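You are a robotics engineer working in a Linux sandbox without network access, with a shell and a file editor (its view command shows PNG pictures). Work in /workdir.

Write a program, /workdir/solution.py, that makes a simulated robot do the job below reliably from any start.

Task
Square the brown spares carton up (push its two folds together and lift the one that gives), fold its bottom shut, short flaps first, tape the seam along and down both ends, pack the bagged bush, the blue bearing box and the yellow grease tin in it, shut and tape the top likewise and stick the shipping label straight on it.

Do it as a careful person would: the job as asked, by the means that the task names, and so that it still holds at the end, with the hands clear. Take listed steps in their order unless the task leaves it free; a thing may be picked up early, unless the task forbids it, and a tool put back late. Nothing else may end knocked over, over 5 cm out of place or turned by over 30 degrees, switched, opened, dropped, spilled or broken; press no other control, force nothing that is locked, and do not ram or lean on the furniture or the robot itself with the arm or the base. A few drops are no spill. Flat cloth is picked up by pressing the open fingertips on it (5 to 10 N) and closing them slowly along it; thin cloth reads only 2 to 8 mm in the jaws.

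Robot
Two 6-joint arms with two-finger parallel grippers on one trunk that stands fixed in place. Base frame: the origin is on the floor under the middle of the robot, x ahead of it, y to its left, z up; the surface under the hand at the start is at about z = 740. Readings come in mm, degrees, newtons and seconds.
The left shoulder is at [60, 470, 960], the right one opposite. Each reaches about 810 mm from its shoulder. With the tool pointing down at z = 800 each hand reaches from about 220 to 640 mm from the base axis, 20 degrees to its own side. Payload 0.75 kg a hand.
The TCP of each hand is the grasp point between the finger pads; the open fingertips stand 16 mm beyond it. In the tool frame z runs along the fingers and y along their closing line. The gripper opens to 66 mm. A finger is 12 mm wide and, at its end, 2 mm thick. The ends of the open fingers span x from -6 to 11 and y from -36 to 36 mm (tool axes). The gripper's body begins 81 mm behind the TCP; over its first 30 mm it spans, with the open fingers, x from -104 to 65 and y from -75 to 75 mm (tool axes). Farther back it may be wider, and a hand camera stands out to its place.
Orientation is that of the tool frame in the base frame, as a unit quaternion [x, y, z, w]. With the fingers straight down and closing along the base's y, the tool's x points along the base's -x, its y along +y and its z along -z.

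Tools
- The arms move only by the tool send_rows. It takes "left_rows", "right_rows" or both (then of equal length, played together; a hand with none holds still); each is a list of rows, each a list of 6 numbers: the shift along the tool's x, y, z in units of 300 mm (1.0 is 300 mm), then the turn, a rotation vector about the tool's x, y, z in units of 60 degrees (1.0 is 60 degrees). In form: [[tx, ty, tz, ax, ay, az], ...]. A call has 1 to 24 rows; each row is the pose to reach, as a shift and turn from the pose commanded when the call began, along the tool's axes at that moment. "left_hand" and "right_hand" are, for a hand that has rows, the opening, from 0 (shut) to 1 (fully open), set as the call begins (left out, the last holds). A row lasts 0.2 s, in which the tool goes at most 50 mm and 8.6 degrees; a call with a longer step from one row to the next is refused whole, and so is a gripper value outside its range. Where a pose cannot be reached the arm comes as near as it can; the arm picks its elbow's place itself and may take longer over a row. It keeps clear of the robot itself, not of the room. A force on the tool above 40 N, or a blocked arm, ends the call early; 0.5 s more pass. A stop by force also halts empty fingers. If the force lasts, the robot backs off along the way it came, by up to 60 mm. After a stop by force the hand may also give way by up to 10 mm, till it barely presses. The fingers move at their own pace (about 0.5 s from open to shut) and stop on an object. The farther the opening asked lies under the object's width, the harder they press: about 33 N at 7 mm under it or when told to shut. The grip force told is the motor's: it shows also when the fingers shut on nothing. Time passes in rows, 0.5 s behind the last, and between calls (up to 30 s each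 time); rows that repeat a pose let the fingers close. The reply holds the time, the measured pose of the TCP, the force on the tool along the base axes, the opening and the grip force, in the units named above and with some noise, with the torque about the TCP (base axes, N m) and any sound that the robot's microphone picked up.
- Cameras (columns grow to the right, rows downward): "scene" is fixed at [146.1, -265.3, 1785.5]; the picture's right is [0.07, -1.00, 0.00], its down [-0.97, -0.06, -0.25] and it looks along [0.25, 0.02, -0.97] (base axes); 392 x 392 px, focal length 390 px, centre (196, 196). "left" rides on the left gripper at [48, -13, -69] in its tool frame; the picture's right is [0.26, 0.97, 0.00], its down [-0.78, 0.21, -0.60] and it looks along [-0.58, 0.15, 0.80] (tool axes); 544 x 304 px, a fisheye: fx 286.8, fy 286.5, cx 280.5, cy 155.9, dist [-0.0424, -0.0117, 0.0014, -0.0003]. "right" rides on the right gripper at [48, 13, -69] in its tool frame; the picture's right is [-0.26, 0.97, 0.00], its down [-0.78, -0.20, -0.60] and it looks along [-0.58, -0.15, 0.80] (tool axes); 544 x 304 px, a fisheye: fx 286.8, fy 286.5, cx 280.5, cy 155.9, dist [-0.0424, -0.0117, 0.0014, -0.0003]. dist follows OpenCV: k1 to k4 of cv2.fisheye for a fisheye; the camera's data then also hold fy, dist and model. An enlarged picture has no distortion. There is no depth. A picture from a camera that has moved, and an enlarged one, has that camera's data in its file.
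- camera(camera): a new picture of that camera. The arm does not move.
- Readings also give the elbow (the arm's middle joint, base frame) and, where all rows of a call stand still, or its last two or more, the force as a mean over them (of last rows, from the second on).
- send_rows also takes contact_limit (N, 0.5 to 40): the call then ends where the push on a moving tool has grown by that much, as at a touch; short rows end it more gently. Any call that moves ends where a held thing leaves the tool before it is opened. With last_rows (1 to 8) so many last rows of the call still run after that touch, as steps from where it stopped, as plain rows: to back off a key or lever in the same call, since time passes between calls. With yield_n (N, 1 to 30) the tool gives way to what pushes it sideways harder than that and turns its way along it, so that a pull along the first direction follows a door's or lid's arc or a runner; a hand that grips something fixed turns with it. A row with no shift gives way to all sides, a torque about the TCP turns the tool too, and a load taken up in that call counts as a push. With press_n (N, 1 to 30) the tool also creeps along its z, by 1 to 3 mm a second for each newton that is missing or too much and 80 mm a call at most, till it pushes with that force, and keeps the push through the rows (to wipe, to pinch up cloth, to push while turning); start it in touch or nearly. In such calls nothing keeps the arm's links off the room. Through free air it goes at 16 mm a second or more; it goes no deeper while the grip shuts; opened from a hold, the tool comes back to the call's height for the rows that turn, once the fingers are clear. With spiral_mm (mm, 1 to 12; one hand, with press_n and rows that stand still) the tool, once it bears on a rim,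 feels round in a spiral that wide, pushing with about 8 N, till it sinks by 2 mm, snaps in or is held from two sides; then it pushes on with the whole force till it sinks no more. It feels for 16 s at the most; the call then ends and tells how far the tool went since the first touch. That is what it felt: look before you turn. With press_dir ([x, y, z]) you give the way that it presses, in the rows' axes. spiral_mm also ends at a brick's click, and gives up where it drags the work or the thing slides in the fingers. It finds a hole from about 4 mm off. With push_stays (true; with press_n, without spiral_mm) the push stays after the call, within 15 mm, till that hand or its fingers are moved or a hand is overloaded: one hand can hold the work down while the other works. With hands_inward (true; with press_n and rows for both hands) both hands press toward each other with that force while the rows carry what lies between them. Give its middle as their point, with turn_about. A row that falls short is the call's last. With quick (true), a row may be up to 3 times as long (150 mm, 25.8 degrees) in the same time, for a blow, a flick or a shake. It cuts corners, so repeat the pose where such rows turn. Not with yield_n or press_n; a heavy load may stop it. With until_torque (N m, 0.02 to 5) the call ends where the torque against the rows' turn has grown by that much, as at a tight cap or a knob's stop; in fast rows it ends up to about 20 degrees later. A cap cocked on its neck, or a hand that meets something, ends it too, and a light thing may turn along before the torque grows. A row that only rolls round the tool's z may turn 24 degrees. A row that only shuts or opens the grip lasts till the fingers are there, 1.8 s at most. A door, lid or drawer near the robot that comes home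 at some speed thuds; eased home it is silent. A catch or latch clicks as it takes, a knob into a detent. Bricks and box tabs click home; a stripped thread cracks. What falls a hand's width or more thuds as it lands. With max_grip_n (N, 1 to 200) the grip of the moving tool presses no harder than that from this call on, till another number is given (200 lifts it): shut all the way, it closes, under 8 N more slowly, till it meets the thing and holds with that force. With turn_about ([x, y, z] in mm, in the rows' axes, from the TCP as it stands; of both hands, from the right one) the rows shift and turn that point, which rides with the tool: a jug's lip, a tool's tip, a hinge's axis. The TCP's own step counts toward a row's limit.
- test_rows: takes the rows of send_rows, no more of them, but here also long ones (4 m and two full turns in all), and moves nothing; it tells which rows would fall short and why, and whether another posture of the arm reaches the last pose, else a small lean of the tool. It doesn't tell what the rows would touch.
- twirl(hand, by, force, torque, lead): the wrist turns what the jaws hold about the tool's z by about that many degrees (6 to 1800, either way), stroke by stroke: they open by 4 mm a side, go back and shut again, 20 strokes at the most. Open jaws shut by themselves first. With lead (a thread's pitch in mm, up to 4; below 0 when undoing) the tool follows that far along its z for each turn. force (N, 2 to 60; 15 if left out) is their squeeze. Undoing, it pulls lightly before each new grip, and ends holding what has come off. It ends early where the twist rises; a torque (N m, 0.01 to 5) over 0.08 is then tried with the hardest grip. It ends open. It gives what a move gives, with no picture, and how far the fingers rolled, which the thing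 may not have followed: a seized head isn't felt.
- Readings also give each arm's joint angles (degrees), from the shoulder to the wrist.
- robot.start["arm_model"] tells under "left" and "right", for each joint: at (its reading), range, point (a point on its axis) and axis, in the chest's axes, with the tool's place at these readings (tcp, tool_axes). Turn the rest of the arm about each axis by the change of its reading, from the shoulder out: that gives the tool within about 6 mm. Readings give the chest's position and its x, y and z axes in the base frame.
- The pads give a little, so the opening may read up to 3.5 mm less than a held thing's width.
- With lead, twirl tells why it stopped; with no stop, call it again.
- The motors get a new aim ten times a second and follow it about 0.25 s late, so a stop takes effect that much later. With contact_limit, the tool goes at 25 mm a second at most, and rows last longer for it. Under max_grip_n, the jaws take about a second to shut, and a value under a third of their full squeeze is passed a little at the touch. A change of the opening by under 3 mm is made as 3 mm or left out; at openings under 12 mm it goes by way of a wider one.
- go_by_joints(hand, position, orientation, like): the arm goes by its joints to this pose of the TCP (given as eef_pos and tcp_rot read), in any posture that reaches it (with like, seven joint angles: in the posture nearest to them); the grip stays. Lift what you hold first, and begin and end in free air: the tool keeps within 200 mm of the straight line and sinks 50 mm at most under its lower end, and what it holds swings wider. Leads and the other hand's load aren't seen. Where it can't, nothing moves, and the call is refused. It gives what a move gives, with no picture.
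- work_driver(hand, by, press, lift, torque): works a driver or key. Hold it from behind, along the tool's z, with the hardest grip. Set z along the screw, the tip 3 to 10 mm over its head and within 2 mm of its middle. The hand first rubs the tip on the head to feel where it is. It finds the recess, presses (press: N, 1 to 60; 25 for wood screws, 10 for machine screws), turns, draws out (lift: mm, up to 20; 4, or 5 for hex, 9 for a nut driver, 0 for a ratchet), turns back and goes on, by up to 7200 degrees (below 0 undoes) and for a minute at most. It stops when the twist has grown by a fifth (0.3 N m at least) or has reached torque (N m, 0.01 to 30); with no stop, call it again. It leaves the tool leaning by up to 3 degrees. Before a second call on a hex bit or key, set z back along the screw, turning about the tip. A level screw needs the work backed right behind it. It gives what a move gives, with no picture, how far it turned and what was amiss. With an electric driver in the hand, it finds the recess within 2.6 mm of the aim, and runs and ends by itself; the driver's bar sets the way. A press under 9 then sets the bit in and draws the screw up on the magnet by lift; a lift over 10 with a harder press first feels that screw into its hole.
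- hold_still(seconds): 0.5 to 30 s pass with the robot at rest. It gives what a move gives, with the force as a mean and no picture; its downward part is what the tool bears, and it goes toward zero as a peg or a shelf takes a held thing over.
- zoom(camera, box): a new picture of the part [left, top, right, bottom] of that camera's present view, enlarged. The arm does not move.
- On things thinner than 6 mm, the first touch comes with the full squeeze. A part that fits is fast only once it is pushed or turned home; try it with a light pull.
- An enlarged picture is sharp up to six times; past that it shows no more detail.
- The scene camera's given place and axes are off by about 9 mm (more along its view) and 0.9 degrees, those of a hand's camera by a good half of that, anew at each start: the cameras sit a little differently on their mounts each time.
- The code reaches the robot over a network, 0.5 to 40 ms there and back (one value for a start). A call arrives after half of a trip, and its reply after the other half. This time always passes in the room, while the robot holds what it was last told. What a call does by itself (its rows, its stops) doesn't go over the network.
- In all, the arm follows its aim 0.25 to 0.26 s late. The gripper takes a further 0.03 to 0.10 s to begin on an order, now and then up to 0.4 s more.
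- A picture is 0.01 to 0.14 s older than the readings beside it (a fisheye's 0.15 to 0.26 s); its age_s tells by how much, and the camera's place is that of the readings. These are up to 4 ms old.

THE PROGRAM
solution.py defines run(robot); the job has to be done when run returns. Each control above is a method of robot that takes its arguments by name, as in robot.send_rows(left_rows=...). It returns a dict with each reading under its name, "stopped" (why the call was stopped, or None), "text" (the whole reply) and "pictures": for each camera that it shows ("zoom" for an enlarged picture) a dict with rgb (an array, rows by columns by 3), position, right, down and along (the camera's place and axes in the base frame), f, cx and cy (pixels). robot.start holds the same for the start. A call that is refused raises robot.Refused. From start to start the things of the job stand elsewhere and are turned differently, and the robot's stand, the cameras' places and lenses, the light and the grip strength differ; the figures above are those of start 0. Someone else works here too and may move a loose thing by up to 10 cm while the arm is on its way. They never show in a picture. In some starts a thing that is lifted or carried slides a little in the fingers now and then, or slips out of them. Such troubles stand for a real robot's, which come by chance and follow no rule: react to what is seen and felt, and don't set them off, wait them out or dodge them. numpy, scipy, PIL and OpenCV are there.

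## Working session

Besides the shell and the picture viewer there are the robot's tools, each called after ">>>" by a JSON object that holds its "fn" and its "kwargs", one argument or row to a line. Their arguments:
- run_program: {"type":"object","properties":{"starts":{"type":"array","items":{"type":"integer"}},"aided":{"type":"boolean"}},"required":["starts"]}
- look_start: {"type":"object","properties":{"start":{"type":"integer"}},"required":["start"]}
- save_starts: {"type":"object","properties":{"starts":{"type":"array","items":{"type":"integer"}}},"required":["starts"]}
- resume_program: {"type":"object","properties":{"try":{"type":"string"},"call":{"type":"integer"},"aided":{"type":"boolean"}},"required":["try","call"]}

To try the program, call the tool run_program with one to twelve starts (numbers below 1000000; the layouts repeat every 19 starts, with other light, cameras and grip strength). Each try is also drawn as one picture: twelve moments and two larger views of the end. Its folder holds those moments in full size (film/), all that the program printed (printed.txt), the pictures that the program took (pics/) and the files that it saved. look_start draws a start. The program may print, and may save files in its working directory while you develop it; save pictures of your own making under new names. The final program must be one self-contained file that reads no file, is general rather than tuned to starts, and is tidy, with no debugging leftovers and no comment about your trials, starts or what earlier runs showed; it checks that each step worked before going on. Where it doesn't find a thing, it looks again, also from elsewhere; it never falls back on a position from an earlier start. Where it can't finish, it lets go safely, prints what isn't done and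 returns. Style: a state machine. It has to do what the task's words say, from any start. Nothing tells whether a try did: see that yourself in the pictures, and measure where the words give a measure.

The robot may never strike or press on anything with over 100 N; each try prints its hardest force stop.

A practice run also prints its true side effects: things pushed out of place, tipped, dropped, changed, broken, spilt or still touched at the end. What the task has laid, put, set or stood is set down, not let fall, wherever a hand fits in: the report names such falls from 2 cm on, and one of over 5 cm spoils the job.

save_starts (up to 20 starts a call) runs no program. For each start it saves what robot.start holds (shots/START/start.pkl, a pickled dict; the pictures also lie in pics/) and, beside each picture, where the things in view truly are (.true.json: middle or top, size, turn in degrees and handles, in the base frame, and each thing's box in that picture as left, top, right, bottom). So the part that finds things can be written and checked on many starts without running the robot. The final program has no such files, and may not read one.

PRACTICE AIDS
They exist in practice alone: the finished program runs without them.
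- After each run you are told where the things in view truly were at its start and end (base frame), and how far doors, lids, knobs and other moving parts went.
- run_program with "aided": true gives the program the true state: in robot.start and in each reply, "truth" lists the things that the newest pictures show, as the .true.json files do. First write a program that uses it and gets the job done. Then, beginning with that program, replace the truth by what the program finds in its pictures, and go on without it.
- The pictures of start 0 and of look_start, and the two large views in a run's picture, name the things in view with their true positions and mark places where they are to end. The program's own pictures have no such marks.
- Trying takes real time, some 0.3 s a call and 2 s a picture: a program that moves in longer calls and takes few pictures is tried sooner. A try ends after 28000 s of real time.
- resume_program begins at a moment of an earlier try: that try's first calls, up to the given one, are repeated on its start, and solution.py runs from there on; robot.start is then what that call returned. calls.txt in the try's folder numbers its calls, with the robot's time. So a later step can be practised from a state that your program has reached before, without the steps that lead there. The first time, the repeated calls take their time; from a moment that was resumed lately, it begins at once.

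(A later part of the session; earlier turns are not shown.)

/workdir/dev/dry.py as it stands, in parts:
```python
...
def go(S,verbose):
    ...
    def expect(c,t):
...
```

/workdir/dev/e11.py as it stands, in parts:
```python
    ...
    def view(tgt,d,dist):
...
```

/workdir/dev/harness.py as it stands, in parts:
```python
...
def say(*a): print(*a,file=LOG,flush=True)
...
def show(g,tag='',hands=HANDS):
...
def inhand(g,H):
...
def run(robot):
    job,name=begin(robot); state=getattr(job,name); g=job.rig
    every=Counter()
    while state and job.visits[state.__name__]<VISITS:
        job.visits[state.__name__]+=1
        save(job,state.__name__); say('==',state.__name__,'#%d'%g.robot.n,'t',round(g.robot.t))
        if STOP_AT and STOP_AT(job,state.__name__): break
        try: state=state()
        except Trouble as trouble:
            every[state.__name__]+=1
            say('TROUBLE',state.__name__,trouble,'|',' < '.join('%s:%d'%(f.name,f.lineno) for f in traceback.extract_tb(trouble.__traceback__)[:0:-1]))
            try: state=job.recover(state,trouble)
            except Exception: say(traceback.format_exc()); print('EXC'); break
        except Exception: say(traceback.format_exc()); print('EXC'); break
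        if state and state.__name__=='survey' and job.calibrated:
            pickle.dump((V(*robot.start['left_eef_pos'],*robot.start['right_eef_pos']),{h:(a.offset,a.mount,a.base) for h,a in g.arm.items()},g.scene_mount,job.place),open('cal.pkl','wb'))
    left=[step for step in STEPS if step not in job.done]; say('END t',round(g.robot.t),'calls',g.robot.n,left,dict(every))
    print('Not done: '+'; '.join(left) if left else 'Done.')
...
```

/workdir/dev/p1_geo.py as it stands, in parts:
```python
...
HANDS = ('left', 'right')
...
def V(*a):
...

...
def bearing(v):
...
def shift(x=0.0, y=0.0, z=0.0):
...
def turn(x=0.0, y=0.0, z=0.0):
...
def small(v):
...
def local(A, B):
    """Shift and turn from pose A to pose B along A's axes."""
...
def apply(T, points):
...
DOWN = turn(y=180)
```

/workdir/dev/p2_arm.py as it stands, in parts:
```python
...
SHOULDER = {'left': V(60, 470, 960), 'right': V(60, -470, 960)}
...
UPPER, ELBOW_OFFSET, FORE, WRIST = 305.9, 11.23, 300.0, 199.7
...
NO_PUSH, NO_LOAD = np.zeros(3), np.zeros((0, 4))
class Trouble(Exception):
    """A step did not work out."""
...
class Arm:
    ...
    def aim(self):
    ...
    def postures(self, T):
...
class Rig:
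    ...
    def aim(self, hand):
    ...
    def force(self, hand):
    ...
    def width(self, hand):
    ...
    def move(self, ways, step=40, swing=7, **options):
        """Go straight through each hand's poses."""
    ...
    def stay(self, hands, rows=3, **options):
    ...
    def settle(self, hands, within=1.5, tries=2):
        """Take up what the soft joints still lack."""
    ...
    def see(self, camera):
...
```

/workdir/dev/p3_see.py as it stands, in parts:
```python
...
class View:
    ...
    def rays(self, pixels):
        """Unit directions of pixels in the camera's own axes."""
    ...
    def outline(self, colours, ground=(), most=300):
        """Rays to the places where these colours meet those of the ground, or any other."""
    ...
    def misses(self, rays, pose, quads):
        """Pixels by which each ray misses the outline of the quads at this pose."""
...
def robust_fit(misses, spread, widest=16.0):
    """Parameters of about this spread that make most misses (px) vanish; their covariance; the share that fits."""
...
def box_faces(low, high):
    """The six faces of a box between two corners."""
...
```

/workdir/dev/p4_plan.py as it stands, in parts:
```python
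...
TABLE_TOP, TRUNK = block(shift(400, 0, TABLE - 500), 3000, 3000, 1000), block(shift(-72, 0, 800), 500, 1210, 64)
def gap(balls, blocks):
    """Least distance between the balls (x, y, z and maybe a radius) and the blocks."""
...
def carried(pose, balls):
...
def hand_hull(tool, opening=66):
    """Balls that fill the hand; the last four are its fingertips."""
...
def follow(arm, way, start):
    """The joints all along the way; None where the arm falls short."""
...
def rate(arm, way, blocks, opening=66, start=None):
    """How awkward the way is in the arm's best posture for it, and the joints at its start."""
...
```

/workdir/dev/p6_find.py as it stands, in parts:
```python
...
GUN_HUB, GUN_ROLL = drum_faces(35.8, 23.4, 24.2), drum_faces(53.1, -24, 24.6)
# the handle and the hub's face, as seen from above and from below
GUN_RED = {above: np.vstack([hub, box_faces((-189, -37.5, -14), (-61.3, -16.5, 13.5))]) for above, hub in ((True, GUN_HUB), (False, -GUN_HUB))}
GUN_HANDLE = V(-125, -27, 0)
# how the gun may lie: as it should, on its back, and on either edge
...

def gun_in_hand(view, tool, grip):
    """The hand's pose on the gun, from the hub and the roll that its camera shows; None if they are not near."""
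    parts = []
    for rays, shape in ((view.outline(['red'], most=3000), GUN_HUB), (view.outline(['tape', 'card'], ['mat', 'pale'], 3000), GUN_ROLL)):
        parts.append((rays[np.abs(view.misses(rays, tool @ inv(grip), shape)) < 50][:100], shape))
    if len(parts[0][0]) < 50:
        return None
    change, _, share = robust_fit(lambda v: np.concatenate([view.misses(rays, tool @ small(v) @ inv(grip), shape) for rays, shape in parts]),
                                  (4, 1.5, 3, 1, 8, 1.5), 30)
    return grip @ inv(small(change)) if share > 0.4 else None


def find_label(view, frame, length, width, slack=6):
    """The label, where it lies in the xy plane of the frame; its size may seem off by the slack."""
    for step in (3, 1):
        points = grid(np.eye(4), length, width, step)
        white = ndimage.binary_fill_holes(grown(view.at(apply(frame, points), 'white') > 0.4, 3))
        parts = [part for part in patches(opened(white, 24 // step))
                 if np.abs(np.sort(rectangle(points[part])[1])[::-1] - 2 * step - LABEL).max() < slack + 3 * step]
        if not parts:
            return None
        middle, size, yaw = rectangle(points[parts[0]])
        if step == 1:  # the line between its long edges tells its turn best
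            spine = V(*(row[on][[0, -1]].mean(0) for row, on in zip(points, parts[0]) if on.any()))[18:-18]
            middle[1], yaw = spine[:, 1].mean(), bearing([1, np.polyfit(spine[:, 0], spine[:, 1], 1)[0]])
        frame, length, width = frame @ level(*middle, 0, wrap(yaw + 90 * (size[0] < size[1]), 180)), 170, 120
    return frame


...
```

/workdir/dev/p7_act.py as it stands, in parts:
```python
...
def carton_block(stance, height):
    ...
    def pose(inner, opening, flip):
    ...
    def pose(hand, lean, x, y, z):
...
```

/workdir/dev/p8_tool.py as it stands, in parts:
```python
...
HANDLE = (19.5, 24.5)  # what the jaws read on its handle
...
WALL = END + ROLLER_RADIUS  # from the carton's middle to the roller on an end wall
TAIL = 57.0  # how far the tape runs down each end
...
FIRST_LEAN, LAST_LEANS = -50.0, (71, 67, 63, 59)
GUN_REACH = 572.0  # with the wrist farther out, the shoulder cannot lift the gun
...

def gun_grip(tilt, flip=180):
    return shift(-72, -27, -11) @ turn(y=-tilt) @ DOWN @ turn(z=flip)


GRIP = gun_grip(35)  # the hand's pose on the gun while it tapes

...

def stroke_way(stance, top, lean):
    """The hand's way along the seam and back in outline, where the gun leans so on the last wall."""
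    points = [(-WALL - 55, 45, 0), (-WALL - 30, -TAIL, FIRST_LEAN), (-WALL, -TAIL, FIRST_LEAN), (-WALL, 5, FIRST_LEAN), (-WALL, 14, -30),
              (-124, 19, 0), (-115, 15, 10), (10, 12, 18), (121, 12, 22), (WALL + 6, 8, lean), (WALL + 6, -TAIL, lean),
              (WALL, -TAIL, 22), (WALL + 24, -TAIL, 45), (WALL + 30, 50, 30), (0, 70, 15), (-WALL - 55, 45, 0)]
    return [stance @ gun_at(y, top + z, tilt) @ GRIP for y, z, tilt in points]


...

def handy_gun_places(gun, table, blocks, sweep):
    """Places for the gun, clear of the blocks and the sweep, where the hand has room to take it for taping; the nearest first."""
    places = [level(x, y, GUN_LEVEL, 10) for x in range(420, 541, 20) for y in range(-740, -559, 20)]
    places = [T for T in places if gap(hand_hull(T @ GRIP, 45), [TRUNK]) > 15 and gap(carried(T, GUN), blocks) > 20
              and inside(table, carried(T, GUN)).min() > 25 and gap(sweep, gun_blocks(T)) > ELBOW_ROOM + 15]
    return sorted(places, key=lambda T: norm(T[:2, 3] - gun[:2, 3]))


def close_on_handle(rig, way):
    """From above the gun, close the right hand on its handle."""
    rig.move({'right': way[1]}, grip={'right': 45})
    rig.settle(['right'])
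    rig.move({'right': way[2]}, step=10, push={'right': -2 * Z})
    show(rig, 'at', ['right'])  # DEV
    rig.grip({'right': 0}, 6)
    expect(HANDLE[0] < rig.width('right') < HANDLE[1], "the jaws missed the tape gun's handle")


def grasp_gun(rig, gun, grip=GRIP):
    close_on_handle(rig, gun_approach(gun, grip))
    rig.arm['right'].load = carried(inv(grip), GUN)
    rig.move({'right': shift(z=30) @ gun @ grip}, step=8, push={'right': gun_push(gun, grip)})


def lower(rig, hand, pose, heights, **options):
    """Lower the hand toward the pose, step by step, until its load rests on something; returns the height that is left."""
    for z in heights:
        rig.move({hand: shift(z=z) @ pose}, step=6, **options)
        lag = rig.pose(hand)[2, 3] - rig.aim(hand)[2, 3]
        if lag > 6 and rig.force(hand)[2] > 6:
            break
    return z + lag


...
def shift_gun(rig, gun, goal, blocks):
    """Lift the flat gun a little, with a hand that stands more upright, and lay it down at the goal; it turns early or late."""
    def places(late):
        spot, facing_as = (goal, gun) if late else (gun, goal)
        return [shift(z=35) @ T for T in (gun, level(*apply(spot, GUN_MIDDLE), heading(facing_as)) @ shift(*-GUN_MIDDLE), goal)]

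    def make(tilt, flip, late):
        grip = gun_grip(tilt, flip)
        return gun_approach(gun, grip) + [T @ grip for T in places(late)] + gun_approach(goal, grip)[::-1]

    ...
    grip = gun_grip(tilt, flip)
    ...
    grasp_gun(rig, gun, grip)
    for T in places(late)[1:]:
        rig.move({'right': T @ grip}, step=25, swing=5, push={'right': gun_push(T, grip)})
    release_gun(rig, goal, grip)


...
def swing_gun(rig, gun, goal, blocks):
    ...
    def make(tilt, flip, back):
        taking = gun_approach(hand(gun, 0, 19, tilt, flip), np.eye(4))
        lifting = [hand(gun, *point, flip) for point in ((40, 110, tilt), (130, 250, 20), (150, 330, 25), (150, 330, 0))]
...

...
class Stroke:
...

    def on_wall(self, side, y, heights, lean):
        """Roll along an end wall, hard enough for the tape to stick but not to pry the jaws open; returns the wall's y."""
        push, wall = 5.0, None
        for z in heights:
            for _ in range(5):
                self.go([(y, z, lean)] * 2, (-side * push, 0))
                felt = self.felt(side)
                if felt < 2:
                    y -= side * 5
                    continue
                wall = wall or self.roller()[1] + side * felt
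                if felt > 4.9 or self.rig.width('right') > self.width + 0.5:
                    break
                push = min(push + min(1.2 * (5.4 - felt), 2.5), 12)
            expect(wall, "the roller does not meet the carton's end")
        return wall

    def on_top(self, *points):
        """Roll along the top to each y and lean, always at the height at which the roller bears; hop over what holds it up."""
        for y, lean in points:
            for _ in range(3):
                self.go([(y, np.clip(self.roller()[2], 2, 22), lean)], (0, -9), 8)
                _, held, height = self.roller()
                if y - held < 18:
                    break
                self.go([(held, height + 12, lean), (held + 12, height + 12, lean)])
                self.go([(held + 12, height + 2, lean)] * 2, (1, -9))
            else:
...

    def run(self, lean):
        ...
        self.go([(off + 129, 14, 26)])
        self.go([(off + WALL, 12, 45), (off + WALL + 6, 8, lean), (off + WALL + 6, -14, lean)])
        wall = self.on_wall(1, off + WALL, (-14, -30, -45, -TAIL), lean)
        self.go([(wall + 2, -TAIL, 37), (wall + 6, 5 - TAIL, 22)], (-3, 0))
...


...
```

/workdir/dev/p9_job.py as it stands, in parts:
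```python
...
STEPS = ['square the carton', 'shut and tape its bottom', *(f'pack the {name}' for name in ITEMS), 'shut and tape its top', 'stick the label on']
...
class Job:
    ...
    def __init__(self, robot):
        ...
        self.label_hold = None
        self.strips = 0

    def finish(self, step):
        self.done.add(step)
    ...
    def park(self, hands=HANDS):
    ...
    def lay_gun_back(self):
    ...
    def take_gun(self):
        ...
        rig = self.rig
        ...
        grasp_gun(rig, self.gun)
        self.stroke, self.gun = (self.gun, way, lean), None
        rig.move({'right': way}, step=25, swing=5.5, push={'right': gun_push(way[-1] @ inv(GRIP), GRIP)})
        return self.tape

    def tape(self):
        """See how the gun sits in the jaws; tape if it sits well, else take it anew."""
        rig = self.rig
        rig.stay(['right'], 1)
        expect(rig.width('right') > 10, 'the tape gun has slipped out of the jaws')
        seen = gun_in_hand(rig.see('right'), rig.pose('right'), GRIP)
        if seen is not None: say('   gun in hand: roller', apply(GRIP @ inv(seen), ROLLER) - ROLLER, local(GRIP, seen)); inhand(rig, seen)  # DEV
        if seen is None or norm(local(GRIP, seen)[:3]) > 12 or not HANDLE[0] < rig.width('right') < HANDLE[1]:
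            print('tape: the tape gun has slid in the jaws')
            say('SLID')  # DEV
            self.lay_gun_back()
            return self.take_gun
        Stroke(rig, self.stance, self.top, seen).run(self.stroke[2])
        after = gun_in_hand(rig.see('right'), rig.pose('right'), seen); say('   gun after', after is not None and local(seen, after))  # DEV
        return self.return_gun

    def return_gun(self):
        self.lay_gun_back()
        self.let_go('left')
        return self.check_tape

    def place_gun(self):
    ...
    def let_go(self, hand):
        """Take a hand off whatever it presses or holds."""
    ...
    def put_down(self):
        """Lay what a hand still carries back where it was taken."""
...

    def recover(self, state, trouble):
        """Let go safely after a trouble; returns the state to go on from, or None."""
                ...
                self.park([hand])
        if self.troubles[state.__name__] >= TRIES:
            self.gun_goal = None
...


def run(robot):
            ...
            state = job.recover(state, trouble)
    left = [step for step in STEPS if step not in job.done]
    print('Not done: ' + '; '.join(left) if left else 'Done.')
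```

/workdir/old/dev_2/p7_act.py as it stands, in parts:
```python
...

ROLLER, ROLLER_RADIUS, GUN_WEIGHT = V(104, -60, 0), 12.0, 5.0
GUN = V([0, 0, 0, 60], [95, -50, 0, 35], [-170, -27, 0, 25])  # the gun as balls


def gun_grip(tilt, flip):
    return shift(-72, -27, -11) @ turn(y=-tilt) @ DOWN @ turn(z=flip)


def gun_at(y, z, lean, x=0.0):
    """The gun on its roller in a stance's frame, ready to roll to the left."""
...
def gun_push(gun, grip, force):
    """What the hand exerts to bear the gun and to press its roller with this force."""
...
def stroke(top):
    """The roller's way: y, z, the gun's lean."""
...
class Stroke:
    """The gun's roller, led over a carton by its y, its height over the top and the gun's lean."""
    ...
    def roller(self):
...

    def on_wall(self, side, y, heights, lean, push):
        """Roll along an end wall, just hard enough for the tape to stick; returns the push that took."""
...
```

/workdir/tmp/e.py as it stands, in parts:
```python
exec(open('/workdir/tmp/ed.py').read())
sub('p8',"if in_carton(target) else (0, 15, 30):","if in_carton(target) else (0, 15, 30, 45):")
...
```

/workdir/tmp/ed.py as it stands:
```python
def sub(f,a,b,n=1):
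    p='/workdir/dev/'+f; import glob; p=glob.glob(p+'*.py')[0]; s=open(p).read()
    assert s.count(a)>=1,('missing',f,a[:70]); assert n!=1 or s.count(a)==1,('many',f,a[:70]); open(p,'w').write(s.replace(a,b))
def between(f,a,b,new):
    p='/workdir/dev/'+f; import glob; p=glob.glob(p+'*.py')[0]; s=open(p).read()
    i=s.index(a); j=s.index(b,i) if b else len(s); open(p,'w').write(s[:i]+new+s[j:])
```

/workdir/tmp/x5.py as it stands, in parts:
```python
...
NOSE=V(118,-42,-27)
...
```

```bash
cd /workdir; cat > tmp/e1.py <<'E'
exec(open('/workdir/tmp/ed.py').read())
sub('p6','''# the handle and the hub's face, as seen from above and from below
GUN_RED = {above: np.vstack([hub, box_faces((-189, -37.5, -14), (-61.3, -16.5, 13.5))]) for above, hub in ((True, GUN_HUB), (False, -GUN_HUB))}
''','''GUN_BAR = box_faces((-189, -37.5, -14), (-61.3, -16.5, 13.5))
GUN_RED = {True: np.vstack([GUN_HUB, GUN_BAR]), False: np.vstack([-GUN_HUB, GUN_BAR])}  # as seen from above, or not
''')
between('p6','def gun_in_hand','def find_label','''def gun_in_hand(view, tool, grip):
    """The hand's pose on the gun, from the hub, the handle's front and the roll that its camera shows; None if they are not near."""
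    outlines = ((view.outline(['red'], most=3000), GUN_HUB, 100), (view.outline(['red'], ['tape', 'card'], 3000), GUN_BAR, 40),
                (view.outline(['tape', 'card'], ['mat', 'pale'], 3000), GUN_ROLL, 100))
    parts = [(rays[np.abs(view.misses(rays, tool @ inv(grip), shape)) < 45][:most], shape) for rays, shape, most in outlines]
    if sum(len(rays) for rays, _ in parts) < 60:
        return None
    change, _, share = robust_fit(lambda v: np.concatenate([view.misses(rays, tool @ small(v) @ inv(grip), shape) for rays, shape in parts]),
                                  (4, 2.5, 3, 0.5, 5, 0.5), 30)
    return grip @ inv(small(change)) if share > 0.25 else None


''')
sub('p8','''ROLLER, ROLLER_RADIUS, GUN_WEIGHT = V(104, -60, 0), 12.0, 5.0
''','''ROLLER, ROLLER_RADIUS, NOSE, GUN_WEIGHT = V(104, -60, 0), 12.0, V(118, -42, -27), 5.0
''')
sub('p8','''def gun_grip(tilt, flip=180):
    return shift(-72, -27, -11) @ turn(y=-tilt) @ DOWN @ turn(z=flip)


GRIP = gun_grip(35)''','''def gun_grip(tilt, flip, depth):
    return shift(-72, -27, -depth) @ turn(y=-tilt) @ DOWN @ turn(z=flip)


GRIP = gun_grip(35, 180, 11)''')
sub('p8','gun_grip(tilt, flip)\n','gun_grip(tilt, flip, 6)\n',0)
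between('p8','def stroke_way','def handy_gun_places','''def stroke_way(stance, top, lean, grip=GRIP):
    """The hand's way along the seam and back in outline, where the gun leans so on the last wall."""
    points = [(-WALL - 55, 45, 0), (-WALL - 30, -TAIL, FIRST_LEAN), (-WALL, -TAIL, FIRST_LEAN), (-WALL, 5, FIRST_LEAN), (-WALL, 14, -30),
              (-124, 19, 0), (-115, 15, 10), (10, 12, 18), (121, 12, 22), (WALL + 6, 8, lean), (WALL + 6, -TAIL, lean),
              (WALL, -TAIL, 22), (WALL + 24, -TAIL, 45), (WALL + 30, 50, 30), (0, 70, 15), (-WALL - 55, 45, 0)]
    return [stance @ gun_at(y, top + z, tilt) @ grip for y, z, tilt in points]


def spare_reach(arm, way):
    """How much farther out the wrist could bear the gun than it has to on this way."""
    return GUN_REACH - max(norm((apply(T, -WRIST * Z) - SHOULDER['right'] - arm.base)[:2]) for T in way)


def gun_approach(gun, grip=GRIP):
    return [shift(z=130) @ gun @ grip, shift(z=30) @ gun @ grip @ shift(z=-30), gun @ grip]


def gun_tilting(gun):
    """The hand's way as it tilts the lying gun up on its nose; lifted flat, the gun would swivel in the jaws."""
    return [gun @ shift(*NOSE) @ turn(y=pitch) @ shift(*-NOSE) @ GRIP for pitch in (17, 34, 50)]


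def gun_transit(gun, end, x, y, z, steeper):
    """The hand's way from above the tilted gun to the pose end; it swings round over x and y while the gun hangs nose down."""
    lifted = shift(z=30) @ gun_tilting(gun)[-1]
    swing = (bearing(end[:3, 1]) - bearing(lifted[:3, 1])) % 360
    turns = [turn(z=swing * t) @ shift(*-lifted[:3, 3]) @ lifted @ turn(y=-steeper * t) for t in np.linspace(0, 1, 5)]
    return [lifted] + [shift(x, y, z) @ T for T in turns] + [end]


def plan_gun(arm, gun, stance, top, blocks, spare):
    """The lean on the last wall and the transit that suit the stroke best, and the joints above the gun; None if nothing does."""
    def transit(via):
        return gun_transit(gun, stroke_way(stance, top, 0)[0], *via)

    def workable(lean):
        way = stroke_way(stance, top, lean)
        return (spare_reach(arm, way) > (spare if lean == LAST_LEANS[-1] else 12)
                and rate(arm, way, blocks, 22, follow(arm, transit(via), tilted)[-1])[1] is not None)

    taking = gun_approach(gun) + gun_tilting(gun)
    starts = [(q, follow(arm, taking, q)[-1]) for q in arm.postures(taking[0]) if rate(arm, taking, blocks, 45, q)[1] is not None]
    if not starts or gap(hand_hull(gun @ GRIP, 45), [TRUNK]) < 8:
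        return None
    arm.load, obstacles = carried(inv(GRIP), GUN), blocks + [carton_block(stance, top + 20)]
    vias = list(itertools.product((360, 420), (-540, -600), (960, 1030), (0, 25)))
    cost, via, above, tilted = min(((rate(arm, transit(via), obstacles, 22, tilted)[0] + via[2] / 4, via, above, tilted)
                                    for above, tilted in starts for via in vias), key=lambda entry: entry[0])
    lean = cost < np.inf and next(filter(workable, LAST_LEANS), None)
    arm.load = NO_LOAD
    say('   gun', lean, via, round(min(cost - 240, 999)), above.round())  # DEV
    return (lean, via, above) if lean else None


''')
between('p8','def close_on_handle','def lower','''def close_on_handle(rig, way):
    """From above the gun, close the right hand on its handle; no deeper than the table lets the fingertips go."""
    rig.move({'right': way[1]}, grip={'right': 45})
    rig.settle(['right'])
    rig.move({'right': shift(z=4) @ way[2]}, step=10, push={'right': -2 * Z})
    if rig.force('right')[2] < 11:
        rig.move({'right': way[2]})
    if rig.force('right')[2] > 18:
        rig.move({'right': shift(z=3) @ rig.aim('right')})
    show(rig, 'at', ['right'])  # DEV
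    rig.grip({'right': 0}, 6)
    expect(HANDLE[0] < rig.width('right') < HANDLE[1], "the jaws missed the tape gun's handle")


def grasp_gun(rig, gun, grip=GRIP):
    close_on_handle(rig, gun_approach(gun, grip))
    rig.arm['right'].load = carried(inv(grip), GUN)


''')
sub('p8','''    for T in places(late)[1:]:
        rig.move({'right': T @ grip}, step=25, swing=5, push={'right': gun_push(T, grip)})''','''    for T, step in zip(places(late), (8, 25, 25)):
        rig.move({'right': T @ grip}, step=step, swing=5, push={'right': gun_push(T, grip)})''')
sub('p8','hand(gun, 0, 19, tilt, flip)','hand(gun, 0, 21, tilt, flip)')
between('p8','    def on_wall','    def on_top','''    def on_wall(self, side, y, heights, lean):
        """Roll along an end wall, hard enough for the tape to stick but not to pry the jaws open; returns the wall's y."""
        push, wall, farthest = 5.0, None, side * y - 25
        for z in heights:
            for _ in range(6):
                self.go([(y, z, lean)] * 2, (-side * push, 0))
                expect(abs(self.roller()[2] - z) < 14, "the gun is caught on the carton's edge")
                felt = self.felt(side)
                if felt < 2:
                    y -= side * 5
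                    expect(side * y >= farthest, "the roller does not meet the carton's end")
                    continue
                wall = wall or self.roller()[1] + side * felt
                if felt > 4.9 or self.rig.width('right') > self.width + 0.5:
                    break
                push = min(push + min(1.2 * (5.4 - felt), 2.5), 12)
        return wall

    def over_edge(self, y, lean):
        """Bring the roller down beside the last wall, farther out for as long as the edge holds the gun up; returns the wall's y."""
        for y in y + V(0, 7, 14):
            self.go([(y + 2, 12, 45), (y + 8, 8, lean), (y + 8, -17, lean)])
            if self.roller()[2] < -10 and self.felt(1) > -1.7:
                return y
        raise Trouble("the gun is caught on the carton's edge")

''')
sub('p8','''        self.go([(off + WALL, 12, 45), (off + WALL + 6, 8, lean), (off + WALL + 6, -14, lean)])
        wall = self.on_wall(1, off + WALL, (-14, -30, -45, -TAIL), lean)''','''        wall = self.on_wall(1, self.over_edge(off + WALL, lean), (-17, -31, -45, -TAIL), lean)''')
sub('p9','''        self.stroke, self.gun = (self.gun, way, lean), None
        rig.move''','''        tilting, self.stroke, self.gun = gun_tilting(self.gun), (self.gun, way, lean), None
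        rig.move({'right': tilting}, step=12, swing=4, push={'right': gun_push(tilting[-1] @ inv(GRIP), GRIP)})
        rig.move''')
between('p9','    def tape(self)','    def return_gun','''    def tape(self):
        """See how the gun sits in the jaws; tape if it sits well, else take it anew. Where only the look fails again and again, tape."""
        rig = self.rig
        rig.stay(['right'], 1)
        expect(rig.width('right') > 10, 'the tape gun has slipped out of the jaws')
        grip = gun_in_hand(rig.see('right'), rig.pose('right'), GRIP)
        if grip is not None: say('   gun in hand: roller', apply(GRIP @ inv(grip), ROLLER) - ROLLER, local(GRIP, grip)); inhand(rig, grip)  # DEV
        grip = GRIP if grip is None and self.regrips >= 3 else grip
        if grip is not None and norm(local(GRIP, grip)[:3]) < 12 and HANDLE[0] < rig.width('right') < HANDLE[1]:
            spares = {lean: spare_reach(rig.arm['right'], stroke_way(self.stance, self.top, lean, grip)) for lean in LAST_LEANS}
            if spares[LAST_LEANS[-1]] > -16:
                self.regrips = 0
                Stroke(rig, self.stance, self.top, grip).run(min(self.stroke[2], next((lean for lean in spares if spares[lean] > 4), LAST_LEANS[-1])))
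                return self.return_gun
        print('tape: the tape gun has slid in the jaws')
        say('SLID')  # DEV
        self.regrips += 1
        self.lay_gun_back()
        return self.take_gun

''')
sub('p9','        self.strips = 0\n\n    def finish','        self.strips = self.regrips = 0  # strips of tape on this seam, and grips on the gun in a row that would not do\n\n    def finish')
between('p9','    def recover','        if self.troubles[state','''    def clear_hands(self):
        with suppress(Trouble):
            self.put_down()
        self.stroke = self.held = None
        for hand in HANDS[::-1]:
            self.let_go(hand)
            with suppress(Trouble):
                self.park([hand])

    def recover(self, state, trouble):
        """Let go safely after a trouble; returns the state to go on from, or None."""
        print(f'{state.__name__}: {trouble}')
        self.troubles[state.__name__] += 1
        self.troubled = True
        self.clear_hands()
''')
sub('p9','''    left = [step for step in STEPS''','''    job.clear_hands()
    left = [step for step in STEPS''')
E
python3 tmp/e1.py; sed -i 's/^    left=\[step for step in STEPS if step not in job.done\]; say/    STOP_AT or job.clear_hands()\n&/' dev/harness.py; grep -n "grasp_gun" dev/p*.py; sed -n '/def square_carton/,/^def [a-z_]*(/p' dev/p7_act.py; cat dev/dry.py | head -80
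```

```text
dev/p8_tool.py:116:def grasp_gun(rig, gun, grip=GRIP):
dev/p8_tool.py:157:    grasp_gun(rig, gun, grip)
dev/p9_job.py:358:        grasp_gun(rig, self.gun)
def square_carton(rig, place, angle, slide, blocks):
    """Open the carton that lies at this corner angle and bend it past square, so that it stays; returns its new place."""
    flat = flat_frame(place)
    for hand, way in squaring_ways(flat, slide).items():
        travel(rig, hand, choose(rig.arm[hand], lambda: way, [()], blocks, 36)[1], blocks + [tube_block(place, angle)])

    def toward(force, down=0):
        return flat[:3, :3] @ V(0, force, -down)

    def arc(first, last):
        return [pusher_on_arc(flat, a) for a in np.linspace(first, last, int(abs(last - first) / 7) + 2)[1:]]

    if angle < 15:
        flat, angle = pop_open(rig, flat), 25
        rig.move({'left': [rig.aim('left')] * 2, 'right': pusher_on_arc(flat, angle)}, push={'left': toward(-5, 6), 'right': toward(5, 1)})
    else:
        low = shift(z=-20) @ pusher_on_arc(flat, angle)
        rig.move({'left': stop_at(flat, LEFT_FOLD + 8, 10), 'right': shift(*toward(-30)) @ low}, step=20, grip=dict.fromkeys(HANDS, 36))
        rig.move({'left': stop_at(flat, LEFT_FOLD, 6), 'right': low}, step=8)
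    middle = max(angle, 45)
    rig.move({'left': stop_at(flat, LEFT_FOLD, 6), 'right': arc(angle, middle)}, step=15, push={'left': toward(-2), 'right': toward(2)})
    flat = flat @ shift(y=-slide)
    rig.move({'left': stop_at(flat, LEFT_FOLD, 8, 35), 'right': pusher_on_arc(flat, middle)}, step=12)
    rig.move({'left': stop_at(flat, LEFT_FOLD, 11, 50), 'right': pusher_on_arc(flat, max(middle, 65))}, step=12, push={'left': toward(-3), 'right': toward(3)})
    rig.move({'right': arc(max(middle, 65), 98)}, step=15, push={'right': toward(3, 2)})
    rig.stay(['right'], push={'right': toward(3, 9)})
    show(rig, '98')  # DEV
    rig.move({'left': stop_at(flat, LEFT_FOLD + 70, 90, 50)}, step=20, push={'left': NO_PUSH})
    travel(rig, 'left', parked(rig.arm['left']), blocks + [tube_block(V(*flat[:2, 3], place[2]), 98)])
    show(rig, 'alone', ['right'])  # DEV
    rig.move({'right': arc(98, OVERBEND)}, step=15, push={'right': toward(1, 5)})
    show(rig, '135', ['right'])  # DEV
    rig.stay(['right'], 6, push={'right': toward(14, 24)})
    show(rig, 'pressed', ['right'])  # DEV
    rig.stay(['right'], push={'right': toward(1, 3)})
    rig.move({'right': arc(OVERBEND, 45)}, step=12, push={'right': NO_PUSH})
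    return V(*flat[:2, 3], place[2])


# ---------------------------------------------------------------- handling the squared carton

# x, y and yaw of stances at which the left hand reaches the far flap and the right one the seam's left end; the best first
STANCES = [(355, -185, 29), (370, -185, 30), (350, -205, 27), (338, -195, 26), (385, -185, 31), (375, -165, 32), (365, -215, 31),
           (335, -200, 23), (400, -180, 32), (322, -200, 23), (325, -215, 21)]
TURNING_JAWS = {'left': 0, 'right': 50}
TAG = {}  # DEV


def carton_block(stance, height):
# dry.py start[,start..] [v] : solution.py against a kinematic mock and a make-believe world
import sys,pickle,os,numpy as np,json
os.environ['OMP_NUM_THREADS']='1'
def go(S,verbose):
    os.makedirs(f'/workdir/tmp/dry{S}',exist_ok=True); os.chdir(f'/workdir/tmp/dry{S}')
    ns={'__name__':'x'}; exec(compile(open('/workdir/solution.py').read(),'solution.py','exec'),ns); globals().update({k:v for k,v in ns.items() if k!='__name__'})
    st=pickle.load(open(f'/workdir/shots/{S}/start.pkl','rb')); T=pickle.load(open('/workdir/dev/layouts.pkl','rb'))[S]
    c=T['brown spares carton']; W=dict(place=V(*c['centre'][:2],c['yaw']+90))
    def rel(n,d,yaw): return T.get(n) or dict(centre=[W['place'][0]+d[0],W['place'][1]+d[1]],yaw=yaw)
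    g=rel('red tape gun',(29,-421),10); W['gun']=level(*g['centre'][:2],GUN_LEVEL,g['yaw'])@shift(38,10)
    l=T['shipping label']; Lb=level(*l['centre'],l['yaw']+90)
    lf=rel('carton leaflet',(389,-105),-90); LF=level(*lf['centre'][:2],TABLE,lf['yaw']+90)
    for n in ITEMS: W[n]=level(*T[n]['centre'][:2],TABLE,wrap(T[n]['yaw'],90)*(n==BOX))
    class Mock:
        class Refused(Exception): pass
        def __init__(s): s.start=st; s.t=0; s.q={h:np.delete(V(*st[h+'_joint angles']),2) for h in HANDS}; s.n=0; s.w={h:66 for h in HANDS}
        def rep(s,**k):
            r={'t':s.t,'stopped':None,'text':'','pictures':dict(st['pictures'],zoom=st['pictures']['scene'])}; s.n+=1
            for h in HANDS:
                r[h+'_joint angles']=np.insert(s.q[h]+sag(s.q[h]),2,0).tolist(); r[h+'_force']=[0,0,0]; r[h+'_torque']=[0,0,0]; r[h+'_grip_width']=s.w[h]; r[h+'_eef_pos']=forward(h,s.q[h])[:3,3]
            return r
        def send_rows(s,**k):
            for h in HANDS:
                if h+'_hand' in k: s.w[h]=66*k[h+'_hand']
                if h+'_rows' in k:
                    T0=forward(h,s.q[h]); n=len(k[h+'_rows'])
                    for r in k[h+'_rows']:
                        qs=inverse(h,T0@small(V(*r)*np.repeat([300,60],3)))
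                        q=min(qs,key=lambda q:np.abs(q-s.q[h]).sum())
                        if np.abs(q-s.q[h]).max()>25: ns['say']('BIG STEP',s.n,h,s.q[h].round(),q.round())
                        s.q[h]=q
            s.t+=0.2*n+0.5; return s.rep()
        def go_by_joints(s,hand,like,**k): s.q[hand]=np.delete(V(*like),2); s.t+=2.5; return s.rep()
        def __getattr__(s,k): return lambda **kw:s.rep()
    J=ns['Job']; ex=ns['expect']
    def expect(c,t):
        if any(w in t for w in('reach','clear way','no room','suits','no way')): ex(c,t)
    def drag(rig,place,goal,blocks,f=ns['drag_flat']): goal=f(rig,place,goal,blocks); W['place']=goal+V(2,-2,0.5); return goal
    def carry(s,hand,name,target,f=J.carry): f(s,hand,name,target); W[name]=target
    def release_gun(rig,gun,grip=GRIP,f=ns['release_gun']): f(rig,gun,grip); W['gun']=gun
    def pop(rig,flat,f=ns['pop_open']):
        with suppress(Trouble): f(rig,flat)
        return flat@shift(y=8)
    def crease(rig,stance,*a,f=ns['crease_short_flap']): f(rig,stance,*a); W['drift']=level(4,-2,0,2.5)
    def stance(v,guess,top,folds,tipped): return guess@W.pop('drift',np.eye(4)),tipped
    def table(views):
        return V([W['edge'],-900],[W['edge']+650,-900],[W['edge']+650,max(280,*[W[n][1,3]+50 for n in ITEMS])],[W['edge'],max(280,*[W[n][1,3]+50 for n in ITEMS])])
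    W['edge']=W['place'][0]-190
    ns.update(expect=expect,drag_flat=drag,release_gun=release_gun,pop_open=pop,crease_short_flap=crease,PICS=False,CACHE=False,CK=[],calibrate=lambda *a:None,find_table=table,flat_carton=lambda v:W['place'],
        find_leaflet=lambda v,l:[apply(LF,V(-96,y,0))[:2] for y in range(-180,181,60)],find_gun=lambda v,t:W['gun'],find_item=lambda v,n,*a,**k:W[n],gun_in_hand=lambda v,t,g:g,
        find_label=lambda v,f,*a:Lb if abs(f[2,3]-815)<1 else f,find_tube=lambda v,p,a:V(*p,85),find_stance=stance,find_packed=lambda v,n,s:W[n] if in_carton(W[n]) else None,spot_red=lambda v,t:apply(W['gun'],GUN_MIDDLE),taped=lambda *a:1,save=lambda *a:None)
    J.carry=carry; ns['Stroke'].felt=lambda s,side:5.2
    exec(open('/workdir/dev/drypatch.py').read(),ns,dict(W=W))
    m=Mock(); ns['run'](m); ns['LOG'].close(); L=open('log.txt').read().splitlines()
    keys=('CHOSE drag','ASTRAY','LABEL plan','WHY','TROUBLE','END','PLAN','ASIDE','BIG','STANCE plan','Trace','  File','NUDGE')
    return '\n'.join(['---- %d'%S]+[l[:200] for l in L if (verbose and not l.startswith('#')) or l.startswith(keys) or 'Error' in l])
if __name__=='__main__':
    from multiprocessing import Pool
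    import io,contextlib
    Ss=list(range(19)) if sys.argv[1]=='all' else [int(s) for s in sys.argv[1].split(',')]
    sys.stdout.flush(); out=sys.stdout; sys.stdout=open(os.devnull,'w')
    with Pool(2,maxtasksperchild=1) as p:
        for r in p.starmap(go,[(S,len(sys.argv)>2) for S in Ss],1): print(r,file=out,flush=True)
```

```bash
cd /workdir; grep -vE "rest |CHOSE right look|ITEM|CARRY" runs/091_start31/log.txt | cut -c1-210 | sed -n '/== make_room/,$p' | tail -42 | head -30; sed -n 1,150p dev/p7_act.py
```

```text
   gun 59 (340, -580, 960) 50 [-54.   8. 124.  44.  43.  82.]
NUDGE [ 359.7 -607.3] 31 [0. 0. 1.] -> [ 420. -680.] 10
CHOSE right shift_gun.make [  0. 180.   0.] 23 [-36.   3. 122.  -5.  55. 114.]
#82 at r p [ 310 -667  761] e [-2.   0.9  3.4] F [-4  2 23] w 45.4 q [-36  22 128  -5  30 114]
#91 down r p [ 354 -721  763] e [ 0.7 -1.6  4.8] F [-3  2  9] w 21.8 q [-38  29 112  -5  37 132]
== place_gun #93 t 116
   GUN [ 421. -684.] 13 err [-9.7 -3.2 -0.4]
== make_room #96 t 119
STANCE plan [ 325. -215.] 21 118
PLAN [ 273.8 -241.8    1.2] -> [ 320.  -255.     1.2] 40 room, cost (-1, 226)
   gun 59 (340, -580, 960) 48 [-54.  10. 121.  43.  46.  80.]
CHOSE drag [ 320.  -255.     1.2] (19, (0, -85.0, 0, 0, 1))
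#106 dragged r p [ 324 -337  769] e [-1.3  3.2  1. ] F [-9  8 32] w 65.0 q [ 29  18 132  -5  29  28]
== make_room #112 t 148
STANCE plan [ 325. -215.] 21 118
PLAN [ 322.  -257.4   -0.3] -> [ 322.  -257.4   -0.3] 30 room, cost (5, 158)
   gun 59 (340, -580, 960) 48 [-54.  10. 121.  43.  46.  80.]
== square #114 t 148
CHOSE left square_carton.<lambda> [] 143 [ 64.  47.  51.   8.  61. -31.]
CHOSE right square_carton.<lambda> [] 37 [ -21.  -10.  128.   -5.   61. -110.]
   folds [ -4.1 127.    3.4] [ -10.2 -284.8   14. ]
   20N [ -8.8 127.4   2.8] [ -10.2 -283.3   29.2]
   up [-12.8 125.3   2.5] [  -9.5 -272.8   74.1]
  STOP #128 stopped in row 3 (left hand): the force on the tool passed its limit at 40 N (the readings are from after the stop); the commanded pose is now the measured one
TROUBLE square stopped in row 3 (left hand): the force on the tool passed its limit at 40 N (the readings are from after the stop); the commanded pose is now the measured one | order:254 < play:308 < move:283 <
== square #132 t 193
TUBE [ 321.1 -269.2   -0.9    1.8]
   TRUTH  carton@[ 325 -267  742] y-91.0 t0 bw=178 pe gun@[ 395 -697  769] y13.0 t0
TROUBLE square the left arm finds no clear way to do it | expect:117 < choose:679 < square_carton:1293 < square:2291
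== square #133 t 193


# ---------------------------------------------------------------- squaring the carton
# The flat carton's frame lies on the table under its front wall's middle. Its folds are at y = 120 and y = -290.

SIDE = {'left': 1, 'right': -1}
LEFT_FOLD, RIGHT_FOLD = LENGTH / 2, -LENGTH / 2 - WIDTH
FOLD_FINGER = V(-5.4, 0, 5)  # where the right hand's fingers meet their fold
INSET = -11.0  # the hands work a little toward the robot, away from the label's feeder
ELBOW_ROOM = 14.0  # the least gap between a loose thing and the work
OVERBEND = 135.0  # the corner angle from which the carton springs back to square


def tips_at(point, along, closing):
    """The pose whose fingertips have their middle at the point."""
    return facing(point, along, closing) @ shift(-3, 0, -16)


def flat_frame(place):
    return level(*place[:2], TABLE, place[2])


def tube_block(place, angle):
    low, high = -LENGTH / 2 - WIDTH * max(cos(angle), 0), LENGTH / 2 - WIDTH * min(cos(angle), 0)
    height = WIDTH * sin(angle) + 2 * CARD
    return block(flat_frame(place) @ shift(0, (low + high) / 2, height / 2), 2 * OPEN_END, high - low + 2 * CARD, height)


def stop_at(flat, y, z, lean=24):
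    """The left fingertips as a stop for the left fold."""
    return flat @ shift(INSET + 0.45 * (24 - lean), y, z) @ turn(x=-lean) @ turn(z=-90) @ DOWN @ shift(2, 0, -16)


def pusher_at(flat, y, z, lean=0):
    """The right fingers against the right fold."""
    return flat @ shift(INSET, y, z) @ turn(x=lean) @ turn(z=90) @ DOWN @ shift(*-FOLD_FINGER)


def pusher_on_arc(flat, angle):
    """The right fingers against the right fold of the carton that is open by this angle."""
    return pusher_at(flat, -LENGTH / 2 - WIDTH * cos(angle), WIDTH * sin(angle) + 2 * CARD,
                     np.interp(angle, [40, 80, 110, OVERBEND], [0, -25, -25, -30]))


def squaring_ways(flat, slide):
    """Each hand's way in outline, where the half open carton is slid this far to the right."""
    pushed, slid = flat @ shift(y=8), flat @ shift(y=8 - slide)
    return {'left': [stop_at(flat, LEFT_FOLD + 25, 140), stop_at(flat, LEFT_FOLD + 5, 12), stop_at(pushed, LEFT_FOLD, 8),
                     stop_at(slid, LEFT_FOLD, 8, 35), stop_at(slid, LEFT_FOLD, 11, 50), stop_at(slid, LEFT_FOLD + 70, 90, 50)],
            'right': [pusher_at(flat, RIGHT_FOLD - 25, 180), pusher_at(flat, RIGHT_FOLD - 12, 14), pusher_on_arc(pushed, 45),
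                      *(pusher_on_arc(slid, angle) for angle in (45, 80, 110, OVERBEND))]}


def squaring_sweep(place, slide):
    """Balls that fill the room which carton and hands take in the squaring."""
    flat, slid = flat_frame(place), flat_frame(place) @ shift(y=8 - slide)
    frames = [(flat, FLAT), (flat @ shift(y=8), 45), (slid, 45), (slid, 90), (slid, OVERBEND)]
    ways = squaring_ways(flat, slide)
    return np.vstack([carried(frame @ TUBES[angle][0], TUBES[angle][1]) for frame, angle in frames]
                     + [hand_hull(T, 36) for T in ways['left'][1:5] + ways['right'][1:2]])


TUBES = {angle: (shift(z=-TABLE) @ lying(0, 0, 0, angle), skin(panels(angle).reshape(4, 2, 3, 4, 3)[:, 1].reshape(-1, 4, 3), 45))
         for angle in (FLAT, 45, 90, OVERBEND)}


def drag_sweep(place, goal):
    pose, points = TUBES[FLAT]
    return np.vstack([carried(flat_frame(place + (goal - place) * t) @ pose, points) for t in (0.25, 0.5, 0.75, 1)])


def drag_room(place, blocks):
    """How near the flat carton may come to the blocks when it is dragged from this place."""
    return min(gap(drag_sweep(place, place), blocks), 15) - 5


def plan_squaring(rig, place, table, blocks, loose):
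    """Where the flat carton has to be dragged for the squaring, and how far it is then slid when half open.

    The loose things (each with a price and its blocks) can be moved out of the way."""
    blocks, pose, points = [TRUNK, *blocks], *TUBES[FLAT]
    least, options = drag_room(place, blocks), []
    yaws = {place[2]} | {yaw for yaw in (0, 10) if abs(yaw - place[2]) > 3}
    for goal in [place] + [V(*goal) for goal in itertools.product(range(300, 441, 10), range(-265, -39, 10), yaws)]:
        flat, grace = flat_frame(goal), 10 * (goal is place)
        if (norm((apply(flat, Y * LEFT_FOLD) - SHOULDER['left'])[:2]) < 665 + grace and gap(drag_sweep(place, goal), blocks) > least
                and inside(table, carried(flat @ pose, points)).min() > -25 - grace):
            effort = 40 * (goal is not place) + norm(goal[:2] - place[:2]) / 3 + 15 * (abs(goal[2] - place[2]) > 3) + abs(goal[2] - place[2])
            options += [(effort + slide / 4, goal, slide) for slide in range(0, 136, 5 if goal is place else 20)]
    best = np.inf, None
    for cost, goal, slide in sorted(options, key=lambda option: option[0]):
        if cost > best[0] - 28:
            break
        sweep, spare = squaring_sweep(goal, slide), 6 * (goal is not place)  # a drag misses its goal by a little
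        room = gap(sweep, blocks) - spare
        cost += 3 * max(0, 25 - room) + sum(price for price, parts in loose if gap(sweep, parts) - spare < ELBOW_ROOM)
        if room > 2 - 0.7 * spare and cost < best[0] - 28:
            cost += sum(rate(rig.arm[hand], way, blocks, 36)[0] for hand, way in squaring_ways(flat_frame(goal), slide or spare).items()) / 2
            if cost < best[0]:
                best = cost, (goal, slide)
                note = round(room), round(cost)  # DEV
    expect(best[1], 'there is no room to square the carton')
    say('PLAN', place, '->', *best[1], 'room, cost', note)  # DEV
    return best[1]


def plan_drag(rig, place, goal, blocks):
    """Each hand's way and its first joints, to draw the flat carton to the goal; None if there are none.

    The right fingertips press on the carton; to turn it, the left ones help."""
    start, end = flat_frame(place), flat_frame(goal)
    options = {'right': [(0, -WIDTH / 2, lean, 0, flip) for lean in (0, 20) for flip in (1, -1)]}
    if abs(goal[2] - place[2]) > 3:
        options = {'left': itertools.product((0, -35, -70), (75, 50, 25), (30, 42, 54), (-65,), (1,)),
                   'right': [(0, -190, lean, 0, flip) for lean in (0, 20) for flip in (1, -1)]}

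    def make(x, y, lean, toward, flip):
        tips = shift(x, y) @ turn(z=toward) @ tips_at(Z * (12 + 5 * sin(lean)), V(sin(lean), 0, -cos(lean)), flip * Y)
        return [shift(z=z) @ frame @ tips for frame, z in ((start, 80), (start, 15), (start, 0), (end, 0), (end, 20), (end, 80))]

    best = {hand: best_of(rig.arm[hand], make, options[hand], blocks) for hand in options}
    say('CHOSE drag', goal, *[(round(min(c, 999)), o) for c, o, q in best.values()])  # DEV
    if all(q is not None for _, _, q in best.values()) and gap(drag_sweep(place, goal), blocks) > drag_room(place, blocks):
        return {hand: (make(*option), q) for hand, (_, option, q) in best.items()}
    return None


def drag_flat(rig, place, goal, blocks):
    """Draw the flat carton to the goal, or to a stop on the way there; returns where it should now lie."""
    halfway = (place + goal)[:2] / 2
    stops = goal, V(*halfway, goal[2]), V(*place[:2], goal[2]), V(*halfway, place[2])
    stop, plan = next(((stop, plan) for stop in stops if (plan := plan_drag(rig, place, stop, blocks))), (None, None))
    expect(plan, 'the arms find no clear way to drag the carton')
    ways = {hand: way for hand, (way, _) in plan.items()}
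    for hand, (_, q) in plan.items():
        travel(rig, hand, q, blocks)
    rig.move({hand: way[1] for hand, way in ways.items()}, grip=dict.fromkeys(ways, 66))
    rig.move({hand: way[2] for hand, way in ways.items()}, step=6)
    rig.stay(ways, push=dict.fromkeys(ways, -8 * Z))
    legs = {hand: (way[3] - way[2])[:3, 3] for hand, way in ways.items()}
    rig.move({hand: [way[3]] * 3 for hand, way in ways.items()}, step=8, swing=2,
             push={hand: 3 * leg / max(norm(leg), 4) - 8 * Z for hand, leg in legs.items()})
    rig.settle(ways, 3.5)
    show(rig, 'dragged', ways)  # DEV
    rig.stay(ways, 2, push=dict.fromkeys(ways, -6 * Z))
    rig.move({hand: way[4] for hand, way in ways.items()}, step=8, push=dict.fromkeys(ways, NO_PUSH))
    rig.move({hand: way[5] for hand, way in ways.items()})
    return stop
```

```bash
cd /workdir; sed -n '/^def pop_open/,/^def square_carton/p' dev/p7_act.py; grep -h "TROUBLE square" runs/091_start31/log.txt | head -1 | cut -c150-400; sed -n '/def make_room/,/def square/p' dev/p9_job.py | sed -n 7,18p; for f in runs/07[35]_*/log.txt runs/091*/log.txt; do grep -H "^   up " $f | head -1 | cut -c6-90; done | head -30; grep -E "^ *(8N|12N|[0-9]+N|98|#[0-9]+ 98)" runs/075_start31/log.txt | head; ls runs/091_start31/film | head -3; grep -E "^12[4-9]" runs/091_start31/calls.txt | cut -c1-300
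```

```text
def pop_open(rig, flat):
    """Push the flat carton's folds together and lift the right one; returns its frame as the fingers felt it."""
    def corner(hand):
        return apply(inv(flat) @ rig.pose(hand), V(-2, 0, 16) if hand == 'left' else FOLD_FINGER)

    def together(force, down):
        return {hand: flat[:3, :3] @ V(0, -SIDE[hand] * force, -down[i]) for i, hand in enumerate(HANDS)}

    rig.move({'left': stop_at(flat, LEFT_FOLD + 5, 14), 'right': pusher_at(flat, RIGHT_FOLD - 12, 24)}, step=25, grip=dict.fromkeys(HANDS, 36))
    rig.settle(HANDS)
    rig.move({'left': stop_at(flat, LEFT_FOLD + 5, 2), 'right': pusher_at(flat, RIGHT_FOLD - 12, 14)}, step=4)
    floor = min(corner('left')[2] - 1, 5)
    rig.move({'left': stop_at(flat, LEFT_FOLD + 5, floor), 'right': pusher_at(flat, RIGHT_FOLD + 13, 14)}, step=4, push={'left': -6 * Z})
    left, right = (corner(hand)[1] for hand in HANDS)
    say('   folds', corner('left'), corner('right'))  # DEV
    rig.move({'left': [stop_at(flat, left, floor)] * 4, 'right': pusher_at(flat, right, 14)}, push=together(8, (6, 0)))
    rig.move({'right': pusher_at(flat, right, 28)}, step=6)
    rig.stay(HANDS, 6, push=together(20, (7, 1)))
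    say('   20N', corner('left'), corner('right'))  # DEV
    rig.move({'right': pusher_at(flat, right + 3, 74)}, step=6)
    for force in (24, 27, 30):
        say('   up', corner('left'), corner('right'))  # DEV
        if corner('left')[1] - corner('right')[1] < left - right - 13:
            return flat @ shift(y=right - RIGHT_FOLD)
        rig.stay(HANDS, 2, push=together(force, (6, force / 7)))
    raise Trouble('neither fold of the carton gives')


def square_carton(rig, place, angle, slide, blocks):
e is now the measured one | order:254 < play:308 < move:283 < square_carton:1311 < square:2291
        sweep = np.vstack([squaring_sweep(goal, self.slide), drag_sweep(self.place, goal), work_room(self.work)])
        if gap(squaring_sweep(goal, self.slide), gun_blocks(self.gun)) < ELBOW_ROOM or not self.plan_taping(self.gun, self.work):
            self.locate_gun()
            return self.set_gun_handy(self.work, sweep, self.make_room)
        for name, pose in self.items.items():
            in_the_way = gap(sweep, [item_block(name, pose)]) < ELBOW_ROOM
            if in_the_way or self.walled_in(name):
                self.locate_item(name)
                if self.set_aside(name, sweep, True) or self.set_aside(name, sweep, False):
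                    return self.make_room
                expect(not in_the_way, f'the {name} cannot be moved')
        if np.array_equal(goal, self.place):
073_start1/log.txt:   up [  0.2 124.8   4.3] [   0.4 -270.9   75. ]
073_start11/log.txt:   up [  0.1 122.3   3.7] [   0.8 -272.8   76.2]
073_start16/log.txt:   up [ -0.  123.6   5. ] [   0.1 -273.2   75.4]
073_start17/log.txt:   up [ -2.3 125.2   3. ] [   2.4 -268.9   76.3]
073_start2/log.txt:   up [  5.6 121.8   4.8] [   0.8 -271.9   75.5]
073_start4/log.txt:   up [ -0.9 124.1   4. ] [   3.8 -268.7   77.8]
073_start6/log.txt:   up [  2.8 120.2   3.7] [   1.5 -273.5   76.9]
073_start8/log.txt:   up [ -4.5 125.1   4.3] [  -0.3 -272.4   73.5]
073_start9/log.txt:   up [  0.9 125.6   3.4] [   1.5 -269.9   76.3]
075_start20/log.txt:   up [ -7.9 120.6   4.5] [  -9.5 -272.6   75.8]
075_start21/log.txt:   up [-14.4 123.    4.6] [ -10.8 -272.4   75.7]
075_start22/log.txt:   up [ -8.9 123.6   5.3] [ -10.7 -271.4   76.3]
075_start29/log.txt:   up [-10.3 122.8   5.2] [  -8.5 -269.4   76.7]
075_start30/log.txt:   up [-11.5 125.9   4.1] [  -7.5 -269.8   77.5]
075_start31/log.txt:   up [-10.5 123.8   3. ] [ -10.3 -274.6   74.8]
075_start32/log.txt:   up [-12.7 124.4   3.2] [ -10.3 -270.7   77.7]
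075_start36/log.txt:   up [-13.6 125.4   4.8] [  -9.4 -271.4   76.5]
075_start37/log.txt:   up [-12.3 124.7   4.6] [  -9.5 -271.6   73.5]
091_start130/log.txt:   up [ -8.2 123.6   5.2] [ -11.3 -272.8   74.6]
091_start135/log.txt:   up [-11.  122.4   2.3] [ -11.7 -270.8   75.8]
091_start26/log.txt:   up [ -7.2 122.6   5.2] [  -9.  -272.3   78.6]
091_start29/log.txt:   up [-10.7 123.4   5.4] [ -11.2 -268.9   75.4]
091_start30/log.txt:   up [ -6.7 122.5   4.6] [  -8.3 -273.6   74.5]
091_start31/log.txt:   up [-12.8 125.3   2.5] [  -9.5 -272.8   74.1]
091_start34/log.txt:   up [-11.6 124.3   4. ] [  -5.1 -269.6   80.6]
091_start37/log.txt:   up [ -5.6 122.4   4.7] [ -11.4 -273.5   74.9]
   20N [-10.1 125.6   2.8] [ -11.1 -285.2   29.7]
#126 98 l p [ 302 -166  756] e [ 8.   3.7 -3.5] F [ 1  4 -3] w 36.1 q [ 65  61  63  59  20 -76]
#126 98 r p [ 315 -405  922] e [ 0.6 -3.3 -0.4] F [-2 -7 14] w 35.8 q [ 34  -3 125 -28  72 -49]
00_0s.png
01_7s.png
02_29s.png
124 176.3 s send_rows
125 178.4 s send_rows
126 179.4 s send_rows
127 181.2 s send_rows
128 182.2 s send_rows
129 184.0 s send_rows
```

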